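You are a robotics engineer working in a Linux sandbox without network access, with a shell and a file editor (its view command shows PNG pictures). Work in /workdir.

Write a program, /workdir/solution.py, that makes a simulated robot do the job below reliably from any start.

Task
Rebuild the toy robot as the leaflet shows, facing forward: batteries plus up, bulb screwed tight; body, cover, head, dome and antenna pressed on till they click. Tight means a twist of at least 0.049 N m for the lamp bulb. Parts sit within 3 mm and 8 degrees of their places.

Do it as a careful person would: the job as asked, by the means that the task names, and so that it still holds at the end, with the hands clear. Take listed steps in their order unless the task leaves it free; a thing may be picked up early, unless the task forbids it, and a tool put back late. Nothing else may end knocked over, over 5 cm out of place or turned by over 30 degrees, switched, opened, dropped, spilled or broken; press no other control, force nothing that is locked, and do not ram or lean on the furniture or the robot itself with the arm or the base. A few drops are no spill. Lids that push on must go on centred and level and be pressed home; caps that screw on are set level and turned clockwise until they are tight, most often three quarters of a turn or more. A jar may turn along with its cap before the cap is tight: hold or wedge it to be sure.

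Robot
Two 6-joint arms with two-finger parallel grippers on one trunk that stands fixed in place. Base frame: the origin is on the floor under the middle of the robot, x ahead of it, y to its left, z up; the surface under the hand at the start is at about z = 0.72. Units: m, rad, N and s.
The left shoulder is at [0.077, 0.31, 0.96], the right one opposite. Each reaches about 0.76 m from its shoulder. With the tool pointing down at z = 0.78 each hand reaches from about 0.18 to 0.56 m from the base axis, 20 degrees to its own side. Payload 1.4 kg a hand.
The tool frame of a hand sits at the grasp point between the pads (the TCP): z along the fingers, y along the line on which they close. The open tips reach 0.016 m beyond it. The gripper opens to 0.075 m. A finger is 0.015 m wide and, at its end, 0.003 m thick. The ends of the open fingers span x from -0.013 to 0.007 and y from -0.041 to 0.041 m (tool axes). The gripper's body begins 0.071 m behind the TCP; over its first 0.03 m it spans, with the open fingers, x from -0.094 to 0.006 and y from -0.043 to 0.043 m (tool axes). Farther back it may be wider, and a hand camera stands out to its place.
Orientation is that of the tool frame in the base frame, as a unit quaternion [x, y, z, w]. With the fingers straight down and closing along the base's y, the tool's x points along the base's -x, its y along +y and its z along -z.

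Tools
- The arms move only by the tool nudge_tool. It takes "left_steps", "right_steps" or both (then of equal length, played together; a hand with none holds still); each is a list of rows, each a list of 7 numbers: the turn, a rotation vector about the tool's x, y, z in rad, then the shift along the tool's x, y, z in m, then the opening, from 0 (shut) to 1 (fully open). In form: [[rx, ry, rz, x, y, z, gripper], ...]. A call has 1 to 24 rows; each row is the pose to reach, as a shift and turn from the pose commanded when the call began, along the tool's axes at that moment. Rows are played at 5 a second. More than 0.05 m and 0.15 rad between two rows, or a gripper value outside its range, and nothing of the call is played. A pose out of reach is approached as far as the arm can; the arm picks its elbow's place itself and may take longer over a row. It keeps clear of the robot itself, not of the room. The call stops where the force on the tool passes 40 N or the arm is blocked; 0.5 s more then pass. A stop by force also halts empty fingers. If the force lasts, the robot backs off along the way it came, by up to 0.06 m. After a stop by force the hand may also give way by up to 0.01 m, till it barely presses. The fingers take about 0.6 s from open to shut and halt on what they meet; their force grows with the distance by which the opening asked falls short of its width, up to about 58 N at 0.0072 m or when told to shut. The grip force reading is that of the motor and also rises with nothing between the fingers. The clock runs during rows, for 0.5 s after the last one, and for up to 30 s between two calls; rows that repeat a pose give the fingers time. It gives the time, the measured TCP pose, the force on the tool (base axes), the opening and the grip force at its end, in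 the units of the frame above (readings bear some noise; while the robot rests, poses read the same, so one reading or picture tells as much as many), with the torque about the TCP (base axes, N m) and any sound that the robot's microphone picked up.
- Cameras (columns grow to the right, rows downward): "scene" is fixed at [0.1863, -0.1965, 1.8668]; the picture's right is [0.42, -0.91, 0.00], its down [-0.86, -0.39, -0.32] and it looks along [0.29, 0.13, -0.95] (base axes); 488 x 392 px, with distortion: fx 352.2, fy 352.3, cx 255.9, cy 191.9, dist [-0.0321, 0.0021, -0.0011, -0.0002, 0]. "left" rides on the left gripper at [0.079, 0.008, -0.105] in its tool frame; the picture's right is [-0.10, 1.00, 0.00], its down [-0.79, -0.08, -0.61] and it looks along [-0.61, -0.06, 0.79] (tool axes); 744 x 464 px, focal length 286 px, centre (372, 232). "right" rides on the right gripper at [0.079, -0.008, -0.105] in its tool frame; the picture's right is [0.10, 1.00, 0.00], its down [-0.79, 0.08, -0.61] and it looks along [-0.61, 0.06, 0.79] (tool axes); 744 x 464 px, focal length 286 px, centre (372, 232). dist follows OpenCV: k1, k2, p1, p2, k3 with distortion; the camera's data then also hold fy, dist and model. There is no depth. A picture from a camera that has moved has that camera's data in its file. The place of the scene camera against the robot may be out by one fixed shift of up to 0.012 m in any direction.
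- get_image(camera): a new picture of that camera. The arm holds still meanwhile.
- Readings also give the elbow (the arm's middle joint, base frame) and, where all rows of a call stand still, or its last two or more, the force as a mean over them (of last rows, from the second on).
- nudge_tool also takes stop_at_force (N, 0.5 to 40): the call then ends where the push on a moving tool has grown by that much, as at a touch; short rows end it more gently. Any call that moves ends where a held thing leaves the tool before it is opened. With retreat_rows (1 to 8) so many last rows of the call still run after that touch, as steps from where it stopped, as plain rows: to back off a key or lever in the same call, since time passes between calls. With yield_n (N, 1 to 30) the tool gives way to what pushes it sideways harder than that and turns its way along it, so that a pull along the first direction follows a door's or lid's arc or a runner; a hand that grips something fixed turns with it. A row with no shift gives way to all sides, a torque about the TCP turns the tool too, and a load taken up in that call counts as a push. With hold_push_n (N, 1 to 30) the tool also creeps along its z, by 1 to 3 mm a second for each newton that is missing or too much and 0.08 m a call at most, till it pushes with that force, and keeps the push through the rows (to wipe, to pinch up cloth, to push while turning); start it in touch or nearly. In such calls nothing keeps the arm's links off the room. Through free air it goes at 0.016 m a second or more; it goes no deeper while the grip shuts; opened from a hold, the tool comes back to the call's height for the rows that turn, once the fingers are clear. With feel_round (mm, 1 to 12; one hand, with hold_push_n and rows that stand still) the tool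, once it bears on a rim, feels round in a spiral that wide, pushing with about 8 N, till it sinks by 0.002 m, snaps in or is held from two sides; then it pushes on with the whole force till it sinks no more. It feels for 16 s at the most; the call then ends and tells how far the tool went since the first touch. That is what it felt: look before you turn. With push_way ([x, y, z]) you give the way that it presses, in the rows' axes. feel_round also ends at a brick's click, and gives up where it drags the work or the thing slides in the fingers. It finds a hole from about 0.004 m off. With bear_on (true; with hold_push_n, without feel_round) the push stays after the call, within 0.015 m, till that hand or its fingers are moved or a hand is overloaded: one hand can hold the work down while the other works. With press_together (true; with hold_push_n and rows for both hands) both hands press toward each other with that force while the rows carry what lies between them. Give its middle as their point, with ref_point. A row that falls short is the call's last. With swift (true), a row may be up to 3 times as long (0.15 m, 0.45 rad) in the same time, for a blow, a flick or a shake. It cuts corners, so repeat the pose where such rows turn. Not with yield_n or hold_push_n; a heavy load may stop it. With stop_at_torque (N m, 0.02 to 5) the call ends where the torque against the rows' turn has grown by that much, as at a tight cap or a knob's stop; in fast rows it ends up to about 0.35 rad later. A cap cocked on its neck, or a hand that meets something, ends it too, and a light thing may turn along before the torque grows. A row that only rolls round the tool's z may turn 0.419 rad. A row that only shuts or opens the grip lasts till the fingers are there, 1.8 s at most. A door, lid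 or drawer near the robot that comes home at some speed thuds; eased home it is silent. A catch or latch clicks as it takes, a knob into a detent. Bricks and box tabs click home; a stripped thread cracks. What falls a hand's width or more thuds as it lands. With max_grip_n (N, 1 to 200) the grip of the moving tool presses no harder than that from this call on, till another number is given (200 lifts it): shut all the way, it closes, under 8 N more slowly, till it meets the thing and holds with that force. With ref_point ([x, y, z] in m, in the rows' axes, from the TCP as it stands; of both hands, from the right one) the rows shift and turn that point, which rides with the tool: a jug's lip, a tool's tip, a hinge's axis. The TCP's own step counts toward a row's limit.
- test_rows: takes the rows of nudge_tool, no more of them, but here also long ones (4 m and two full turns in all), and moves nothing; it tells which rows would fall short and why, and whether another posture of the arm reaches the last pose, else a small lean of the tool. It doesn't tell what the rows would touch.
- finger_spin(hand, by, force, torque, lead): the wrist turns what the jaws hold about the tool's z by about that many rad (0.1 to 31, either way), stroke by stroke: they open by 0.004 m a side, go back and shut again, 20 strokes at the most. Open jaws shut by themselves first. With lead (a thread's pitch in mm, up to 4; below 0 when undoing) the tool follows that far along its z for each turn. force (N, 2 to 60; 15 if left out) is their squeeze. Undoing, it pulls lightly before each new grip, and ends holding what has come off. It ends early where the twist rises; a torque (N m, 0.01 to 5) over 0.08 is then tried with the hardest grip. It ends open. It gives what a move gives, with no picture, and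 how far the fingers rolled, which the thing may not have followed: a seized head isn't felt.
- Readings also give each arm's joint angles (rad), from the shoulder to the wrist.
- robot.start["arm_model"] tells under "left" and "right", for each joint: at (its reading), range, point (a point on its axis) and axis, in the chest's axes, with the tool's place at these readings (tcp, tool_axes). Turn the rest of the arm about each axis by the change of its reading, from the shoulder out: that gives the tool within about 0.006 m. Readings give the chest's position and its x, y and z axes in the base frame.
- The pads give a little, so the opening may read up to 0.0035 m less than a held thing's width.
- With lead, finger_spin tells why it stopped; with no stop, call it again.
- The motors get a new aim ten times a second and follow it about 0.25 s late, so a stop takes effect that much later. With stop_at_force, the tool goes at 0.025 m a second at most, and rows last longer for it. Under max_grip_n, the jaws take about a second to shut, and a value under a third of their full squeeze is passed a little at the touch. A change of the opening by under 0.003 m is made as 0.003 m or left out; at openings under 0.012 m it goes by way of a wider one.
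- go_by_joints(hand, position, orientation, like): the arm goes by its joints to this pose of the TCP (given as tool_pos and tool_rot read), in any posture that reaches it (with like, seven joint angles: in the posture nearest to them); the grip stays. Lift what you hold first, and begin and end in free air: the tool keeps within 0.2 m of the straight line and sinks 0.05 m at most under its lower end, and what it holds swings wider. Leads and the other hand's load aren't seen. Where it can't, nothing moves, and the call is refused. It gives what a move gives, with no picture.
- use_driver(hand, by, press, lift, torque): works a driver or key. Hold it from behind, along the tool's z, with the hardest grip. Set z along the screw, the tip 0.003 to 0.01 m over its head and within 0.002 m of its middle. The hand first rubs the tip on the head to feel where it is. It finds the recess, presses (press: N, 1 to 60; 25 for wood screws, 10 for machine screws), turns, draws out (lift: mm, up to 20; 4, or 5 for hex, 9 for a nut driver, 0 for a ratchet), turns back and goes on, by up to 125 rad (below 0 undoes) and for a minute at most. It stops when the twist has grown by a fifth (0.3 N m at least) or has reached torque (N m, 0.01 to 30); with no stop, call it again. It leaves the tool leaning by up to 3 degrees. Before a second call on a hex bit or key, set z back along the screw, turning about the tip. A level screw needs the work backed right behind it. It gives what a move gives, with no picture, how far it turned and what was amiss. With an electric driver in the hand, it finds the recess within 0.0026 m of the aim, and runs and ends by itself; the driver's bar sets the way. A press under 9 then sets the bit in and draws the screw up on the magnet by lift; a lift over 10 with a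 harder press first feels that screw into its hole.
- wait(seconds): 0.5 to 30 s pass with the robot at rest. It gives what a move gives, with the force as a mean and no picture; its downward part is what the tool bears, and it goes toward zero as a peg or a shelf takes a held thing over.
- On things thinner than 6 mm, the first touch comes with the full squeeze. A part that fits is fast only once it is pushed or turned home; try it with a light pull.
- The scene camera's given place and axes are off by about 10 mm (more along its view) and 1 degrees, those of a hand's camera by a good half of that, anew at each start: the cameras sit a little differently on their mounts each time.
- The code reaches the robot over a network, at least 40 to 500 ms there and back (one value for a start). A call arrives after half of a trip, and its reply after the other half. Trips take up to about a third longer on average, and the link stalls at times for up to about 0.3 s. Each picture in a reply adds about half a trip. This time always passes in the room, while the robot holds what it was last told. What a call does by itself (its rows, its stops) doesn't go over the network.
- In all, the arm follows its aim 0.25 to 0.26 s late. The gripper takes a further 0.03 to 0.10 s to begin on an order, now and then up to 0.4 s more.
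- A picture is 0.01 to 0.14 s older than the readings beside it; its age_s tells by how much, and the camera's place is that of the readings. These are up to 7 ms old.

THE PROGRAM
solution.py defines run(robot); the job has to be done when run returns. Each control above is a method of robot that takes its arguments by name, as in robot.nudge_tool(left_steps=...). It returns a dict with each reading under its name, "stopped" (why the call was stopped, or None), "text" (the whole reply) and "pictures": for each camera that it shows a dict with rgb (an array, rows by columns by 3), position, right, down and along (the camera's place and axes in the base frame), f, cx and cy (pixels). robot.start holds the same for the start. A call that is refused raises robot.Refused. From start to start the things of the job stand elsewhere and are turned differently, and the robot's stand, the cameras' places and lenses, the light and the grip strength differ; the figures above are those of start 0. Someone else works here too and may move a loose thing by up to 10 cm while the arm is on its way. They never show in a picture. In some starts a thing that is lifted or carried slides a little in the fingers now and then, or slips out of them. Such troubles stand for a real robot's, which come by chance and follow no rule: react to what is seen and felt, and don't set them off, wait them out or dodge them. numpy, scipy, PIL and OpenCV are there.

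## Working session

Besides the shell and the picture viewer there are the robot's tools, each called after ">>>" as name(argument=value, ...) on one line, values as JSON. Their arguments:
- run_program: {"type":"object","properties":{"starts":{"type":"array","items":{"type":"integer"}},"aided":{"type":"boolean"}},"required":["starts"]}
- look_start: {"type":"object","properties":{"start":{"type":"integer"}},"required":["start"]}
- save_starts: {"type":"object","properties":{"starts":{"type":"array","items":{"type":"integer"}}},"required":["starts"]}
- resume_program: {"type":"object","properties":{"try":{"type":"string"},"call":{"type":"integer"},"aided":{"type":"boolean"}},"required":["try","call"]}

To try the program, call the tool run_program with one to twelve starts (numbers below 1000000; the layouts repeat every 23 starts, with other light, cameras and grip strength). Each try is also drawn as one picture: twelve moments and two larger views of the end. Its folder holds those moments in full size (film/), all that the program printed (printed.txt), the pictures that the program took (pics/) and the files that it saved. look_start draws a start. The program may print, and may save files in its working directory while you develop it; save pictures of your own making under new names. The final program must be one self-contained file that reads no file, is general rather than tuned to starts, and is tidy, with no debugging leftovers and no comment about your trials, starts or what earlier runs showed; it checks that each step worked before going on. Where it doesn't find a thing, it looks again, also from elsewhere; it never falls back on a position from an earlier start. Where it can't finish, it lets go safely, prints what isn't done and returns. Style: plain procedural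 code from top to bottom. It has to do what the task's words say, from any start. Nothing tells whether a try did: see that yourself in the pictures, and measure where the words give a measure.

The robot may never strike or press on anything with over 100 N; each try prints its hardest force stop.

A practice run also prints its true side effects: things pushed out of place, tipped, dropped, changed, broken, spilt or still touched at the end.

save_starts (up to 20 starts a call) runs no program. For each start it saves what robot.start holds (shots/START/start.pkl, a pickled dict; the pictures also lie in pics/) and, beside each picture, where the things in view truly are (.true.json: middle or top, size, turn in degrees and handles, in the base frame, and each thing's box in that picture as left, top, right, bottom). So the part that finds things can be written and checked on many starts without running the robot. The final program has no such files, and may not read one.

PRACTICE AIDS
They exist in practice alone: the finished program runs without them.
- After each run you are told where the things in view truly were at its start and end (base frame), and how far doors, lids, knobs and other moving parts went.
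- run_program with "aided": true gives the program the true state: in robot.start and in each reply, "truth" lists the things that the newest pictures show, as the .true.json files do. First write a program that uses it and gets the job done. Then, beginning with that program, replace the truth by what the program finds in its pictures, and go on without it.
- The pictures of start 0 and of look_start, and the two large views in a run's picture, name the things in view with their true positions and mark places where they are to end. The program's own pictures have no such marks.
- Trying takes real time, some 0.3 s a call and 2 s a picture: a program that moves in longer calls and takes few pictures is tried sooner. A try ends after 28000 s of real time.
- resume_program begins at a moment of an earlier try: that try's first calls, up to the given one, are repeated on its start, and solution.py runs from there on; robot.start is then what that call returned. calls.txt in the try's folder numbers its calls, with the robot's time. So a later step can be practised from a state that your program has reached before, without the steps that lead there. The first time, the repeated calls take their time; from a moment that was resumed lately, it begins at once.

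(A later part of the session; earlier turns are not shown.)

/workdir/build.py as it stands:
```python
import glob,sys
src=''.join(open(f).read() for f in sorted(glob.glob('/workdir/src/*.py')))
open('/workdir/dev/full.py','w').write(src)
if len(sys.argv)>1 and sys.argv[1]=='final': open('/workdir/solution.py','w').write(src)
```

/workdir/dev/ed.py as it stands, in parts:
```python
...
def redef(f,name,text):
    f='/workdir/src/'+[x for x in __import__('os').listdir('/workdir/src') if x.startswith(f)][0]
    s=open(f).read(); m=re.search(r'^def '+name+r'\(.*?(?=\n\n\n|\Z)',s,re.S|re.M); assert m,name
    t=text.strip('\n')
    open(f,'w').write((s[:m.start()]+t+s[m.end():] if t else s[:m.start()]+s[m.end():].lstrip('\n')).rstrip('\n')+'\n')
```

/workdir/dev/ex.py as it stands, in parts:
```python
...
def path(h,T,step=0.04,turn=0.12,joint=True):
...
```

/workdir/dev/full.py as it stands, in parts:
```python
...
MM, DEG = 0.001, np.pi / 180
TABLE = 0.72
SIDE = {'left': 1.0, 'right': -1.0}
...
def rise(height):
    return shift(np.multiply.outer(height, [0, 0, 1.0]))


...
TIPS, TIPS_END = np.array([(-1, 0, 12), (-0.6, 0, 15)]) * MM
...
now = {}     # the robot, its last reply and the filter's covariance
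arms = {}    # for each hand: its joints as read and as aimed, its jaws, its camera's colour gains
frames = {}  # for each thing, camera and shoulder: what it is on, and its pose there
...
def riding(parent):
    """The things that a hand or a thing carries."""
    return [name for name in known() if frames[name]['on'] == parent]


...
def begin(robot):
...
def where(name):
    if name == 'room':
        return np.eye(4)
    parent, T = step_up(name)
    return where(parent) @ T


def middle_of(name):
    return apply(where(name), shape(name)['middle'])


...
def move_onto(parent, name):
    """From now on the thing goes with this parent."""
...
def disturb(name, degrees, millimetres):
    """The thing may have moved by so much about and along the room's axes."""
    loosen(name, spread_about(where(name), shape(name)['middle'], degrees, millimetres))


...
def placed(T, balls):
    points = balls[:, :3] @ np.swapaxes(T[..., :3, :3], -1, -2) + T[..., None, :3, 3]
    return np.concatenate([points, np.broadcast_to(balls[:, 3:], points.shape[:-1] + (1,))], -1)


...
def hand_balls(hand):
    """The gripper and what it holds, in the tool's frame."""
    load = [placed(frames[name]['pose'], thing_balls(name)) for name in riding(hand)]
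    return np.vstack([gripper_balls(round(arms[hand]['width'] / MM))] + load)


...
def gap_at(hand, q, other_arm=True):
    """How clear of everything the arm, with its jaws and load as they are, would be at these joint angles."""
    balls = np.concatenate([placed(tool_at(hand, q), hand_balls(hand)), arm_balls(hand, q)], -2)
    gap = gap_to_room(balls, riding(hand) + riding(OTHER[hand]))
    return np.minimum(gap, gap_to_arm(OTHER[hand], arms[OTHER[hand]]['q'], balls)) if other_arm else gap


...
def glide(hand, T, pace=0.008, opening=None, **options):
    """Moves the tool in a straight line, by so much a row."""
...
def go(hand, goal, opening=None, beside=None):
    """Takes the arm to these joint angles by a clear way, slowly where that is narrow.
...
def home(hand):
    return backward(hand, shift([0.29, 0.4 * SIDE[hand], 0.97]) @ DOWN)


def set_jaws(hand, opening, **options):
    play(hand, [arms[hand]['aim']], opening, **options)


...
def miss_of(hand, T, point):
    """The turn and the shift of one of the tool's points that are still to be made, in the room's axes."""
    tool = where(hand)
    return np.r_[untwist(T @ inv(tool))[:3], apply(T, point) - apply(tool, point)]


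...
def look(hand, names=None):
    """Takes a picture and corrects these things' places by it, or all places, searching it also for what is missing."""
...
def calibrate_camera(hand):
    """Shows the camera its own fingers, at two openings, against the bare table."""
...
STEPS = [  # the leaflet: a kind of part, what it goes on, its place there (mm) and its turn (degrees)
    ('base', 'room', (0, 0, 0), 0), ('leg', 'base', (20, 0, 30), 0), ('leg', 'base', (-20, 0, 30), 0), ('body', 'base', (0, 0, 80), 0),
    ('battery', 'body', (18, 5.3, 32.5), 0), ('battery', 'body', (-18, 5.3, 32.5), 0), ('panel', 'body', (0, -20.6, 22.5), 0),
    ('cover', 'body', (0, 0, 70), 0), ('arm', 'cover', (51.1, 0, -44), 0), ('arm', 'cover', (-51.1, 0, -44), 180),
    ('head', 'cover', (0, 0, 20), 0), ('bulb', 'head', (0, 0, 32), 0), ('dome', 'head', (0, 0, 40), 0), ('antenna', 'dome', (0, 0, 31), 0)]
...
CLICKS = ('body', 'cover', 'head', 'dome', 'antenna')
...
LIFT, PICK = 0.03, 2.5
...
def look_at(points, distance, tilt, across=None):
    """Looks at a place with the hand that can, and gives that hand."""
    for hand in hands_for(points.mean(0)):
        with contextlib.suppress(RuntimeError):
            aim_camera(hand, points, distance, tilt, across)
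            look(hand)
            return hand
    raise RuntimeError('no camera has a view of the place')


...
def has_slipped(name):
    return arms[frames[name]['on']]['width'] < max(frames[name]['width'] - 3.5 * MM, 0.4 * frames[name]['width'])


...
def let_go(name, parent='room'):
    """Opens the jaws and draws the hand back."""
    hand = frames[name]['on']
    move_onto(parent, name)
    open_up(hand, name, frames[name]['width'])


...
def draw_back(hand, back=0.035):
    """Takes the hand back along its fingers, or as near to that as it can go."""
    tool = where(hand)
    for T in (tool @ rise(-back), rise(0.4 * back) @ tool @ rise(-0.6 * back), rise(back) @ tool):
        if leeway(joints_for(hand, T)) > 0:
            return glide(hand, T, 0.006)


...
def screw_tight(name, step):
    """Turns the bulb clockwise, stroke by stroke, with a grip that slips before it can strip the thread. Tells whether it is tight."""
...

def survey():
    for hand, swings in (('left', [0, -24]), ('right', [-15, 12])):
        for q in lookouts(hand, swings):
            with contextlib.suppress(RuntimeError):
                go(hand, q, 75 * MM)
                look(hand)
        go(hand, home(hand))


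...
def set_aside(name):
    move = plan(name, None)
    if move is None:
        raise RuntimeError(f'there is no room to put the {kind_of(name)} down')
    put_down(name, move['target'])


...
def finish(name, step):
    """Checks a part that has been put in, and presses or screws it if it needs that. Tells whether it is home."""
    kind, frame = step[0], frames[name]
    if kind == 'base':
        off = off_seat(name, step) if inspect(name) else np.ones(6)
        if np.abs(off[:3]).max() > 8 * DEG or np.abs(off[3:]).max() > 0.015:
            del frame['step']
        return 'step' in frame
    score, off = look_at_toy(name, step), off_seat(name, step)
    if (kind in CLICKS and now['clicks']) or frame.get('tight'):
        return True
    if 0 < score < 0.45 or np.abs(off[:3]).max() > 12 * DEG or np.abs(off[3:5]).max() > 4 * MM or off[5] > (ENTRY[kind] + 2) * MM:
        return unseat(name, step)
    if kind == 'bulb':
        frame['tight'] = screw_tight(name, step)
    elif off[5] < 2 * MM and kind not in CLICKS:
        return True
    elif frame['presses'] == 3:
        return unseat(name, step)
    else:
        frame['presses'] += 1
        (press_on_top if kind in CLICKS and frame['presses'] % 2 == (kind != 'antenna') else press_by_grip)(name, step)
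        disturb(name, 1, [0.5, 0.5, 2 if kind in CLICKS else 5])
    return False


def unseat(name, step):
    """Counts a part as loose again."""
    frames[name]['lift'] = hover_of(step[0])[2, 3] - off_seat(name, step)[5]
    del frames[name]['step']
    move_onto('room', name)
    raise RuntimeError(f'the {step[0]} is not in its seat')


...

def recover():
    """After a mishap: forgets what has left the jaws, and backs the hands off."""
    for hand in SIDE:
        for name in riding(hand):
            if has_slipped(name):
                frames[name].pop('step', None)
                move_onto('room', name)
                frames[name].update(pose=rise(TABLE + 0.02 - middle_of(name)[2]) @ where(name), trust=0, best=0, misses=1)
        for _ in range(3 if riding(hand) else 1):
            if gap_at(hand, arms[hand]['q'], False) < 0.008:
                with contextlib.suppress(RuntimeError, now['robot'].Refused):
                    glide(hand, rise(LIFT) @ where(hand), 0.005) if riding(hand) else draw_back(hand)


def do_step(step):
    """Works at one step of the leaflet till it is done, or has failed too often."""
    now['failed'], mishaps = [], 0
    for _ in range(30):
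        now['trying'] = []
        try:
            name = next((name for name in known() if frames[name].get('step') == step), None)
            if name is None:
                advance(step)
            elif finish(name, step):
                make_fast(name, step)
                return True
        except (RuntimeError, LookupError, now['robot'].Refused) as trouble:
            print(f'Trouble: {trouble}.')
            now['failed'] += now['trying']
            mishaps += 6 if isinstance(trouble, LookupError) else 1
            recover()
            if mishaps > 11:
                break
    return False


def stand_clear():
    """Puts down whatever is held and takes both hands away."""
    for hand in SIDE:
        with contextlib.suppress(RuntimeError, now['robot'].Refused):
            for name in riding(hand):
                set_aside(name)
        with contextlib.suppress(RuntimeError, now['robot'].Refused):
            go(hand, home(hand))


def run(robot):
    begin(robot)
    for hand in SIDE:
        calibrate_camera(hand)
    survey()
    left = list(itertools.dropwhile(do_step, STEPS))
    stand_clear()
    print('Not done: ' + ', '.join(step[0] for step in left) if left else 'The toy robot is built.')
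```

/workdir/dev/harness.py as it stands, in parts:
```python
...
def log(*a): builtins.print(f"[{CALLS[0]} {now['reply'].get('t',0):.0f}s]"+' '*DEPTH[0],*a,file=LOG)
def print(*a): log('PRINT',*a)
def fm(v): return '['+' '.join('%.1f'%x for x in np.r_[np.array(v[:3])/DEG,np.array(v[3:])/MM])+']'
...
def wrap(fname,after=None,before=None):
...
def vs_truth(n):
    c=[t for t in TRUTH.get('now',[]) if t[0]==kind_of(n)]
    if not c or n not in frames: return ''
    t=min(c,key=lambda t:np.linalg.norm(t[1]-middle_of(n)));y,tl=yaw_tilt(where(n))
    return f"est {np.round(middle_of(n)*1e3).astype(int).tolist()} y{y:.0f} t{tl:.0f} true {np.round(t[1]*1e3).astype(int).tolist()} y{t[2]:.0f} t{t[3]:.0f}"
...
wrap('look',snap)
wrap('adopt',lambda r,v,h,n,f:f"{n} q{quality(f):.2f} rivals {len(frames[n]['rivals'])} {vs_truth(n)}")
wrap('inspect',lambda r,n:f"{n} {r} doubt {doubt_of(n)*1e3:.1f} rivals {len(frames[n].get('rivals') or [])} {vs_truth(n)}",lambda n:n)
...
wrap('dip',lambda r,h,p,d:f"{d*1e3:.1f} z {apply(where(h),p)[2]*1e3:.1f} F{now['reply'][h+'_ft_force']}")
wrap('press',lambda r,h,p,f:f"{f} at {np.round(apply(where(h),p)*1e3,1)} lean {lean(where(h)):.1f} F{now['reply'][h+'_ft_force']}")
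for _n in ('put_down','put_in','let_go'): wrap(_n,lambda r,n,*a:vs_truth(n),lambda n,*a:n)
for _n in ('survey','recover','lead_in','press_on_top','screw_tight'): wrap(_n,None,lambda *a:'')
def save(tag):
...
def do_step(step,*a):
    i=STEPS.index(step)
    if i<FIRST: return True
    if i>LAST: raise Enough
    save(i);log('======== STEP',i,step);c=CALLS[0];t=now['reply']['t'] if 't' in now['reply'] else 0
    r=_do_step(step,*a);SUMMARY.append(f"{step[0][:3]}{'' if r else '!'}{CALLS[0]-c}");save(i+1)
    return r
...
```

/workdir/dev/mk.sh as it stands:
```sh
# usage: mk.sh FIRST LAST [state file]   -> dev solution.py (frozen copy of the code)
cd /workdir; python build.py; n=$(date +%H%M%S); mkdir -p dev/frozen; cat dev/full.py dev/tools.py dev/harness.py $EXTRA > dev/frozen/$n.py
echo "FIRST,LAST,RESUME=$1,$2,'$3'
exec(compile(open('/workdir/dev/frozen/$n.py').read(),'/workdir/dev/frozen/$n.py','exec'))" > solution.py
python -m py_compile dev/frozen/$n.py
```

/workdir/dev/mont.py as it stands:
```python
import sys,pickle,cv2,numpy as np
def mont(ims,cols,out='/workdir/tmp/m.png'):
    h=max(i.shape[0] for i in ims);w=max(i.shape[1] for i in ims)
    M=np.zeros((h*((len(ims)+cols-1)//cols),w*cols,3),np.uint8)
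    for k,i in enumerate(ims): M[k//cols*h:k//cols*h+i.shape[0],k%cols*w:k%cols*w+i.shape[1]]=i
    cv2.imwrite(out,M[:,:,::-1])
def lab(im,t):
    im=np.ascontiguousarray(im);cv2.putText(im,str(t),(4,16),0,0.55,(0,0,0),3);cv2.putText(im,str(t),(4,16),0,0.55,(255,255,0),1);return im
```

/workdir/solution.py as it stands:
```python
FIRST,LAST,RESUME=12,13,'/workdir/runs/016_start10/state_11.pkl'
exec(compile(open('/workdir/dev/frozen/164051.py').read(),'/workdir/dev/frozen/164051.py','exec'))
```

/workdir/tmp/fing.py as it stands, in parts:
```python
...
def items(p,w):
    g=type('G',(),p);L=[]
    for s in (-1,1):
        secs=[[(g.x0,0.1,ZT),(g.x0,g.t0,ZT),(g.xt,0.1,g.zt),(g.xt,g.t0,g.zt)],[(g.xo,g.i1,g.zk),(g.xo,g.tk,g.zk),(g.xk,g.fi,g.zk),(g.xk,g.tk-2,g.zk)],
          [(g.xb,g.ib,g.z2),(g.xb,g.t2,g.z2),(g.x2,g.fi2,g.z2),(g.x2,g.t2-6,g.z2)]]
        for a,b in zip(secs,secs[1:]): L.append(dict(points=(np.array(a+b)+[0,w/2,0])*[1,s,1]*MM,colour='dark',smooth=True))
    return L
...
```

```bash
cd /workdir && cat dev/ed.py dev/tools.py | head -80; cat src/c_vision.py
```

```text
import re
def sub(f,a,b,c=1):
    f='/workdir/src/'+[x for x in __import__('os').listdir('/workdir/src') if x.startswith(f)][0]
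    s=open(f).read(); assert s.count(a)>=1,(f,a); assert c==0 or s.count(a)==1,('many',f,a); open(f,'w').write(s.replace(a,b))
def redef(f,name,text):
    f='/workdir/src/'+[x for x in __import__('os').listdir('/workdir/src') if x.startswith(f)][0]
    s=open(f).read(); m=re.search(r'^def '+name+r'\(.*?(?=\n\n\n|\Z)',s,re.S|re.M); assert m,name
    t=text.strip('\n')
    open(f,'w').write((s[:m.start()]+t+s[m.end():] if t else s[:m.start()]+s[m.end():].lstrip('\n')).rstrip('\n')+'\n')
"""dev helpers; exec'd after full.py"""
import pickle,time,sys,os
sys.path.insert(0,'/workdir/dev')
from mont import mont,lab
np.set_printoptions(precision=2,suppress=True,linewidth=190)
TN={'track base':'base','robot leg':'leg','robot body':'body','robot head':'head','battery':'battery','lamp bulb':'bulb','lamp dome':'dome','antenna':'antenna','dial panel':'panel','shoulder cover':'cover','robot arm':'arm'}
def truth_list(truth):
    out=[]
    for t in truth or []:
        k=TN.get(t['name']) or (('rack' if t['centre'][2]>0.745 else 'tray') if t['name']=='foam block' else None)
        if k: out.append((k,np.array(t['centre']),t['yaw'],t.get('tilt',0)))
    return out
def yaw_tilt(T): return np.degrees(np.arctan2(T[1,0],T[0,0])),np.degrees(np.arccos(np.clip(T[2,2],-1,1)))
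def overlay(rgb,view,hand,names=None,zoom=1):
    im=cv2.resize(rgb,None,fx=zoom,fy=zoom,interpolation=cv2.INTER_CUBIC); eye=where(hand+' camera')
    for n in names or known():
        if n not in frames: continue
        T=inv(eye)@where(n); m=shape(n)
        if apply(T,m['middle'])[2]<0.03: continue
        for p in project(view,apply(T,outline(view,m,T,screens_for(eye,n,middle_of(n),m['radius']))[0])):
            cv2.circle(im,tuple(np.round(((p+.5)*zoom-.5)*8).astype(int).tolist()),4,(255,0,255) if frames[n]['misses'] else (0,255,255),-1,cv2.LINE_AA,3)
    return np.ascontiguousarray(im[::-1,::-1])
def compare(truth):
    pairs=[];bad=[]
    for n in FOAMS+PARTS:
        c=[t for t in truth if t[0]==kind_of(n)]
        if n not in frames: bad.append(n+':MISSING'); continue
        if c: pairs.append((n,min(c,key=lambda t:np.linalg.norm(t[1]-middle_of(n)))))
    if not pairs: return bad,0
    d=np.array([middle_of(n)-t[1] for n,t in pairs]); P=np.array([t[1] for n,t in pairs])
    good=np.linalg.norm(d-np.median(d,0),axis=1)<0.012
    A=np.zeros((len(d),2,3));A[:,0,0]=A[:,1,1]=1;A[:,0,2]=-P[:,1];A[:,1,2]=P[:,0]-0.5
    x=np.linalg.lstsq(A[good].reshape(-1,3),d[good,:2].ravel(),rcond=None)[0]; d[:,:2]-=A@x
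    for (n,t),e in zip(pairs,d):
        y,tl=yaw_tilt(where(n));k=kind_of(n)
        dy=(y-t[2]+180)%360-180
        if k=='leg': dy=(dy+90)%180-90
        if k in ROUND or t[3]>45: dy=0
        dt=tl-t[3]
        if k=='leg' and tl>135: dt-=180
        if np.linalg.norm(e)>0.003 or abs(dy)>4 or abs(dt)>5 or frames[n]['misses']: bad.append(f"{n}:{np.round(e*1e3).astype(int).tolist()} y{dy:.0f} t{dt:.0f} m{frames[n]['misses']}")
    return bad,np.median(np.linalg.norm(d,axis=1))*1e3


# ---------------------------------------------------------------- Fitting a shape to a picture

WOOD_TINT = np.array([0.19, -0.42])
MARGIN = 40


def chroma(rgb):
    level = np.log(rgb + np.float32(6))
    return level[..., 0] - level[..., 1], level[..., 2] - level[..., 1]


def ramp(x, nought, one):
    return np.clip((x - nought) / (one - nought), 0, 1)


def wood_balance(rgb):
    """The gains that give the table top its usual tint and brightness, or None if too little of it shows."""
    pixels = cv2.blur(rgb, (5, 5))[::5, ::5].reshape(-1, 3).astype(np.float32)
    u, v = chroma(pixels)
    wood = pixels[(u > 0.04) & (u < 0.42) & (v < -0.2) & (v > -0.8) & (pixels[:, 1] > 50)]
    if len(wood) < 0.08 * len(pixels):
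        return None
    wood = wood[wood[:, 1] > np.percentile(wood[:, 1], 40)]
    red, blue = np.exp(WOOD_TINT - np.median(chroma(wood), 1))
    return np.array([red, 1, blue]) * 145 / np.median(wood[:, 1])


def colour_maps(image):
    """For each colour's name, how well each pixel agrees with it (0 to 255)."""
    u, v = chroma(image)
    light = np.maximum(np.maximum(image[..., 0], image[..., 1]), image[..., 2])
    cool = v - 0.55 * np.minimum(u, 0)
    around = cv2.morphologyEx(light, cv2.MORPH_CLOSE, np.ones((11, 11), np.uint8))
    plain = ramp(np.abs(u), 0.65, 0.35)
    maps = dict(
        any=plain, steel=0.85 * plain * ramp(v, -0.9, -0.6),
        grey=plain * ramp(u, 0.2, 0.12) * ramp(cool, -0.34, -0.22) * ramp(light, 15, 40),
        dark=ramp(light, 85, 55) * ramp(np.abs(u), 0.9, 0.5),
        stripe=plain * ramp(light / (around + 1), 0.8, 0.6) * ramp(around, 40, 60) * ramp(cool, -0.45, -0.25),
        red=ramp(u, 0.35, 0.6) * ramp(v, -0.85, -0.5),
        teal=ramp(u, -0.35, -0.7) * ramp(v, -0.6, -0.35),
        orange=ramp(u, 0.2, 0.35) * ramp(v, -0.7, -1.0),
        yellow=ramp(u, 0.6, 0.4) * ramp(u, -0.65, -0.35) * ramp(v, -0.3, -0.6),
        green=ramp(u, 0, -0.22) * ramp(v, -0.28, -0.45),
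        cream=ramp(u, 0.175, 0.13) * ramp(u, -0.3, -0.1) * ramp(v, -0.18, -0.3),
        glass=plain * ramp(u, 0.13, 0.05) * ramp(cool, -0.38, -0.26))
    return np.stack([(255 * maps[name]).astype(np.uint8) for name in COLOURS])


def make_view(picture, gain):
    soft = cv2.GaussianBlur(picture['rgb'].astype(np.float32) * np.float32(gain), (0, 0), 0.6)
    level = np.sqrt(cv2.GaussianBlur(soft, (0, 0), 2.0) / 110 + 0.12)
    gx, gy = (cv2.Scharr(soft, -1, *order, scale=1 / 32) / level for order in ((1, 0), (0, 1)))
    grain = max(1.6, 2.2 * float(np.percentile(np.linalg.norm(gx[::3, ::3], axis=2), 35)))
    return dict(gx=gx, gy=gy, grain=grain, colours=colour_maps(soft), f=picture['f'],
                centre=np.array([picture['cx'], picture['cy']]) - 0.5, size=np.array(soft.shape[1::-1]))


def project(view, points):
    return view['centre'] + view['f'] * points[..., :2] / np.maximum(points[..., 2:], 0.01)


def hidden(screens, eye, points, grow):
    """Which points lie behind the screens as seen from the eye, all in the screens' frame."""
    out = np.zeros(len(points), bool)
    far = np.linalg.norm(points - eye, axis=1)
    rays, to = (points - eye) / far[:, None], screens['middles'] - eye
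    along = to @ rays.T
    close = ((to * to).sum(1)[:, None] - along ** 2 < (screens['radii'][:, None] + grow) ** 2) & (along - screens['radii'][:, None] < far)
    for k in np.flatnonzero(close.any(1)):
        near, planes = np.flatnonzero(close[k] & ~out), screens['planes'][k]
        slope = rays[near] @ planes[:, :3].T + 1e-12
        t = -(planes[:, :3] @ eye + planes[:, 3] + 0.12 * MM - grow) / slope
        out[near] = np.where(slope < 0, t, 0).max(1) < np.minimum(np.where(slope >= 0, t, 9).min(1), far[near] - 0.3 * MM)
    return out


def in_sight(view, model, T, points, others):
    """Which points of a model at T (in the camera's frame) show. The others are (screens, the camera's pose among them, margin)."""
    points = apply(T, points)
    pixels = project(view, points)
    seen = (points[:, 2] > 0.02) & (pixels > 3).all(1) & (pixels < view['size'] - 4).all(1)
    for screens, camera, grow in [(model['screens'], inv(T), 0.0), *others]:
        seen[seen] = ~hidden(screens, camera[:3, 3], apply(camera, points[seen]), grow)
    return seen


def outline(view, model, T, others=()):
    """The edge points that show: their places in the model, their normals in the picture and their weights."""
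    edges = model['edges']
    rays = unit(inv(T)[:3, 3] - edges[:, :3])
    a, b = (rays * edges[:, 6:9]).sum(1), (rays * edges[:, 9:12]).sum(1)
    crease = (np.maximum(a, b) > 0.12) & ((a + b > 0.3) | (a * b < 0))
    keep = np.flatnonzero(np.where(edges[:, 12] > 0, crease, a * b < 0))
    keep = keep[in_sight(view, model, T, edges[keep, :3], others)]
    edges, rays = edges[keep], rays[keep]
    across, outward = np.cross(edges[:, 3:6], rays), edges[:, 6:9] + edges[:, 9:12]
    normals = np.where(edges[:, 12:13] > 0, across, outward - rays * (outward * rays).sum(1)[:, None]) @ T[:3, :3].T
    nearness = np.minimum(1, 0.16 / apply(T, edges[:, :3])[:, 2])
    return edges[:, :3], unit(normals[:, :2]), edges[:, 13] * np.linalg.norm(across, axis=1) * nearness


def skin_points(view, model, T, others, most):
    """The skin points that show, their colours and their weights; a rare colour counts for more."""
    skin = model['skin']
    facing = (unit(inv(T)[:3, 3] - skin[:, :3]) * skin[:, 3:6]).sum(1)
    keep = np.flatnonzero((facing > 0.2) & (skin[:, 6] > 0))[:most]
    keep = keep[in_sight(view, model, T, skin[keep, :3], others)]
    colour = skin[keep, 6].astype(int)
    return skin[keep, :3], colour, facing[keep] / np.sqrt(np.bincount(colour, minlength=1)[colour] + 4)


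def colour_share(view, model, T, others=()):
    points, colour, weight = skin_points(view, model, T, others, 500)
    u, v = np.round(project(view, apply(T, points))).astype(int).T
    return view['colours'][colour, v, u] @ weight / 255 / (weight.sum() + 0.05)


def edge_strength(view, across, along):
    power = np.einsum('...i,...i', across, across) - 2 * np.einsum('...i,...i', along, along)
    slope = np.maximum(np.sqrt(np.maximum(power, 0)) - 0.7 * view['grain'], 0)
    return slope / (slope + 2 * view['grain'])


def scan(view, pixels, normals, reach):
    """The four strongest edges of the picture along each normal: their offsets in pixels and their strengths."""
    steps = np.arange(-reach, reach + 0.1, 0.5)
    line = pixels[:, None] + steps[:, None] * normals[:, None]
    lines = [(line + aside * normals[:, None, ::-1] * [1, -1]).astype(np.float32) for aside in (-1.2, 0, 1.2)]
    gx, gy = (sum(cv2.remap(view[name], at, None, cv2.INTER_CUBIC) for at in lines) / 3 for name in ('gx', 'gy'))
    nx, ny = normals.T.astype(np.float32)[:, :, None, None]
    across, along = gx * nx + gy * ny, gx * ny - gy * nx
    slope = np.linalg.norm(across, axis=2)
    before, here, after = slope[:, :-2], slope[:, 1:-1], slope[:, 2:]
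    strength = edge_strength(view, across, along)[:, 1:-1] * ((here > before) & (here >= after))
    strength *= np.minimum(1, 2.5 * here / (cv2.dilate(slope, np.ones((1, 11), np.uint8))[:, 1:-1] + 1e-6)) ** 2
    offset = steps[1:-1] + 0.25 * (before - after) / np.minimum(before - 2 * here + after, -1e-6)
    best = np.argsort(-strength, 1)[:, :4]
    strength = np.take_along_axis(strength, best, 1)
    return np.where(strength > 0, np.take_along_axis(offset, best, 1), 99), strength


def fit(view, model, T, prior, others=(), expected=None, widths=(2.5, 1.4, 0.8)):
    """Moves a model from T till its edges lie on the picture's, held back by the prior covariance round the expected pose.

    Gives the pose, what the picture alone tells about it (information and pull), how much of the model shows,
    and the shares of its edges and colours that agree.
    """
    expected, firm = T if expected is None else expected, np.linalg.inv(prior)
    for width in widths:
        points, normals, weight = outline(view, model, T, others)
        if len(points) < 5:
            return dict(pose=T, shown=0.0, edges=0.0, colours=0.0, score=0.0)
        placed = apply(T, points)
        push = view['f'] / placed[:, 2:] * np.c_[normals, -(normals * placed[:, :2]).sum(1) / placed[:, 2]] @ T[:3, :3]
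        J = np.c_[np.cross(points, push), push]
        offset, strength = scan(view, project(view, placed), normals, 2.5 * width + 1.5)
        back, step = firm @ untwist(inv(T) @ expected), np.zeros(6)
        for sigma in np.array([1, 1, 0.85, 0.7, 0.7]) * width:
            likely = strength * np.exp(-0.5 * ((offset - (J @ step)[:, None]) / sigma) ** 2)
            total = likely.sum(1) + 1e-9
            trust = weight * total / (total + 0.15) * 0.5 / sigma ** 2
            information, pull = J.T @ (J * trust[:, None]), J.T @ (trust * (likely * offset).sum(1) / total)
            step = np.linalg.solve(firm + information, back + pull)
        T = T @ twist(step)
    hit = (np.minimum(1, 2.2 * strength) * np.exp(-0.5 * ((offset - (J @ step)[:, None]) / 0.8) ** 2)).max(1)
    edges, colours = hit @ weight / (weight.sum() + 2), colour_share(view, model, T, others)
    return dict(pose=T, information=information, pull=pull - information @ step, shown=weight.sum(), edges=edges, colours=colours,
                score=0.65 * edges + 0.35 * colours)


def coarse_maps(view):
    """Half-size maps of the edges in eight directions and of the colours, widened so that near misses still count."""
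    if 'coarse' not in view:
        maps = []
        for c, s in np.float32([(np.cos(a), np.sin(a)) for a in np.arange(8) * np.pi / 8]):
            strength = edge_strength(view, view['gx'] * c + view['gy'] * s, view['gx'] * s - view['gy'] * c)
            strength = cv2.GaussianBlur(cv2.dilate(strength, np.ones((3, 3), np.uint8)), (0, 0), 1.0)
            maps.append((strength - 0.5 * cv2.blur(strength, (15, 15)))[::2, ::2])
        maps += [cv2.GaussianBlur(m, (0, 0), 0.8)[::2, ::2] / np.float32(255) for m in view['colours']]
        view['coarse'] = np.pad(np.stack(maps), ((0, 0), (MARGIN, MARGIN), (MARGIN, MARGIN)))
    return view['coarse']


def slide(view, model, T, reach, others=(), peaks=1):
    """Slides a model over the picture by up to so many pixels; gives the best pairs of score and pose."""
    points, normals, weight = outline(view, model, T, others)
    if len(points) < 8:
        return []
    skin, colour, share = skin_points(view, model, T, others, 160)
    few = slice(None, None, len(points) // 220 + 1)
    layers = np.r_[np.round(np.arctan2(normals[few, 1], normals[few, 0]) * 8 / np.pi).astype(int) % 8, 8 + colour]
    weights = np.float32(np.r_[1.3 * weight[few] / (weight[few].sum() + 3), 0.5 * share / (share.sum() + 0.1)])
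    half = min(MARGIN - 1, int(reach / 2))
    u, v = np.round(project(view, apply(T, np.vstack([points[few], skin]))) / 2).astype(int).T + MARGIN - half
    windows = np.lib.stride_tricks.sliding_window_view(coarse_maps(view), (2 * half + 1,) * 2, (1, 2))
    score = np.tensordot(weights, windows[layers, v, u], 1)
    tops = np.argwhere(score >= cv2.dilate(score, np.ones((5, 5), np.uint8)))
    scale = 2 * apply(T, model['middle'])[2] / view['f']
    return [(score[i, j], shift([(j - half) * scale, (i - half) * scale, 0]) @ T) for i, j in tops[np.argsort(-score[tuple(tops.T)])[:peaks]]]
```

```bash
cd /workdir && cat > tmp/e1.py <<'EOF'
import sys; sys.path.insert(0,'/workdir/dev'); from ed import *
sub('j','''    if (kind in CLICKS and now['clicks']) or frame.get('tight'):
        return True''','''    if (kind in CLICKS and now['clicks']) or (frame.get('tight') and off[5] < 1.8 * MM):
        return True''')
sub('j','''    if kind == 'bulb':
        frame['tight'] = screw_tight(name, step)
    elif off[5] < 2 * MM and kind not in CLICKS:
        return True
    elif frame['presses'] == 3:
        return unseat(name, step)
    else:
        frame['presses'] += 1
        (press_on_top if kind in CLICKS and frame['presses'] % 2 == (kind != 'antenna') else press_by_grip)(name, step)
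        disturb(name, 1, [0.5, 0.5, 2 if kind in CLICKS else 5])
    return False''','''    if off[5] < 2 * MM and kind not in CLICKS + ('bulb',):
        return True
    frame['presses'] += 1
    if frame['presses'] > 4:
        return unseat(name, step)
    if kind == 'bulb':
        frame['tight'] = screw_tight(name, step)
    else:
        (press_on_top if kind in CLICKS and frame['presses'] % 2 == (kind != 'antenna') else press_by_grip)(name, step)
        disturb(name, 1, [0.5, 0.5, 2 if kind in CLICKS else 5])
    return False''')
redef('j','recover','''
def recover():
    """After a mishap: forgets what has left the jaws, and backs the hands off."""
    for hand, arm in arms.items():
        for name in riding(hand):
            if has_slipped(name):
                move_onto('room', name)
                frames[name].update(pose=rise(TABLE + 0.02 - middle_of(name)[2]) @ where(name), trust=0, best=0, misses=1)
        with contextlib.suppress(*troubles()):
            if not riding(hand) and arm['opening'] < arm['width'] - 1.5 * MM:
                set_jaws(hand, arm['width'] + 7 * MM)
            for _ in range(3 if riding(hand) else 1):
                if gap_at(hand, arm['q'], False) < 0.008:
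                    glide(hand, rise(LIFT) @ where(hand), 0.005) if riding(hand) else draw_back(hand)
''')
sub('j','''def survey():
''','''def troubles():
    return RuntimeError, LookupError, np.linalg.LinAlgError, now['robot'].Refused


def survey():
''')
sub('j','''        except (RuntimeError, LookupError, now['robot'].Refused) as trouble:''','''        except troubles() as trouble:''')
redef('j','stand_clear','''
def stand_clear():
    """Puts down whatever is held, or else lets it go just over the table, and takes both hands away."""
    for hand in SIDE:
        with contextlib.suppress(*troubles()):
            for name in riding(hand):
                set_aside(name)
        with contextlib.suppress(*troubles()):
            go(hand, home(hand))
            for name in riding(hand):
                glide(hand, rise(TABLE + 0.002 - placed(where(hand), hand_balls(hand))[:, 2].min()) @ where(hand))
                let_go(name)
                go(hand, home(hand))
''')
redef('j','run','''
def run(robot):
    begin(robot)
    undone = STEPS
    try:
        for hand in SIDE:
            calibrate_camera(hand)
        survey()
        undone = list(itertools.dropwhile(do_step, STEPS))
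    except troubles() as trouble:
        print(f'Trouble: {trouble}.')
    stand_clear()
    print('Not done: ' + ', '.join(step[0] for step in undone) + '.' if undone else 'The toy robot is built.')
''')
sub('j','''                look(hand)
        go(hand, home(hand))''','''                look(hand)
        with contextlib.suppress(RuntimeError):
            go(hand, home(hand))''')
EOF
python tmp/e1.py
python - <<'EOF'
s=open('/workdir/dev/harness.py').read()
s=s.replace("wrap('adopt',lambda r,v,h,n,f:","wrap('adopt',lambda r,v,h,n,f,*a:")
s=s.replace("wrap('press',lambda r,h,p,f:f\"{f} at","wrap('press',lambda r,h,p,f,*a:f\"{f} at")
s=s.replace("""for _n in ('survey','recover','lead_in','press_on_top','screw_tight'): wrap(_n,None,lambda *a:'')""",
"""for _n in ('survey','recover','press_on_top','press_by_grip','stand_clear'): wrap(_n,None,lambda *a:'')
for _n in ('lead_in','lower_in','screw_tight','finish','make_way','locate'): wrap(_n,lambda r,*a:r,lambda *a:'')
wrap('way_out',lambda r,n:r and f"{n} -> {r[0]} "+(f"{r[1][1]} way {np.round(r[1][3],2)} travel {r[1][4]*1e3:.0f} cost {r[1][0]:.1f}" if r[1] else 'aside'))
wrap('shove',lambda r,n,*a:vs_truth(n),lambda n,*a:n+' '+vs_truth(n))
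wrap('push_along',lambda r,h,g,w:fm(miss_of(h,g,TIPS_END))+f" F{now['reply'][h+'_ft_force']}")""")
s=s.replace("def print(*a): log('PRINT',*a)","TROUBLES=[]\ndef print(*a): log('PRINT',*a);TROUBLES.append(1)")
s=s.replace("""SUMMARY.append(f"{step[0][:3]}{'' if r else '!'}{CALLS[0]-c}")""","""SUMMARY.append(f"{step[0][:3]}{'' if r else '!'}{CALLS[0]-c}{'*'*len(TROUBLES)}");TROUBLES.clear()""")
open('/workdir/dev/harness.py','w').write(s)
EOF
bash dev/mk.sh 0 13; cat solution.py; python -m pyflakes dev/full.py 2>&1 | head
```

```text
FIRST,LAST,RESUME=0,13,''
exec(compile(open('/workdir/dev/frozen/171102.py').read(),'/workdir/dev/frozen/171102.py','exec'))
python3.13: No module named pyflakes
```

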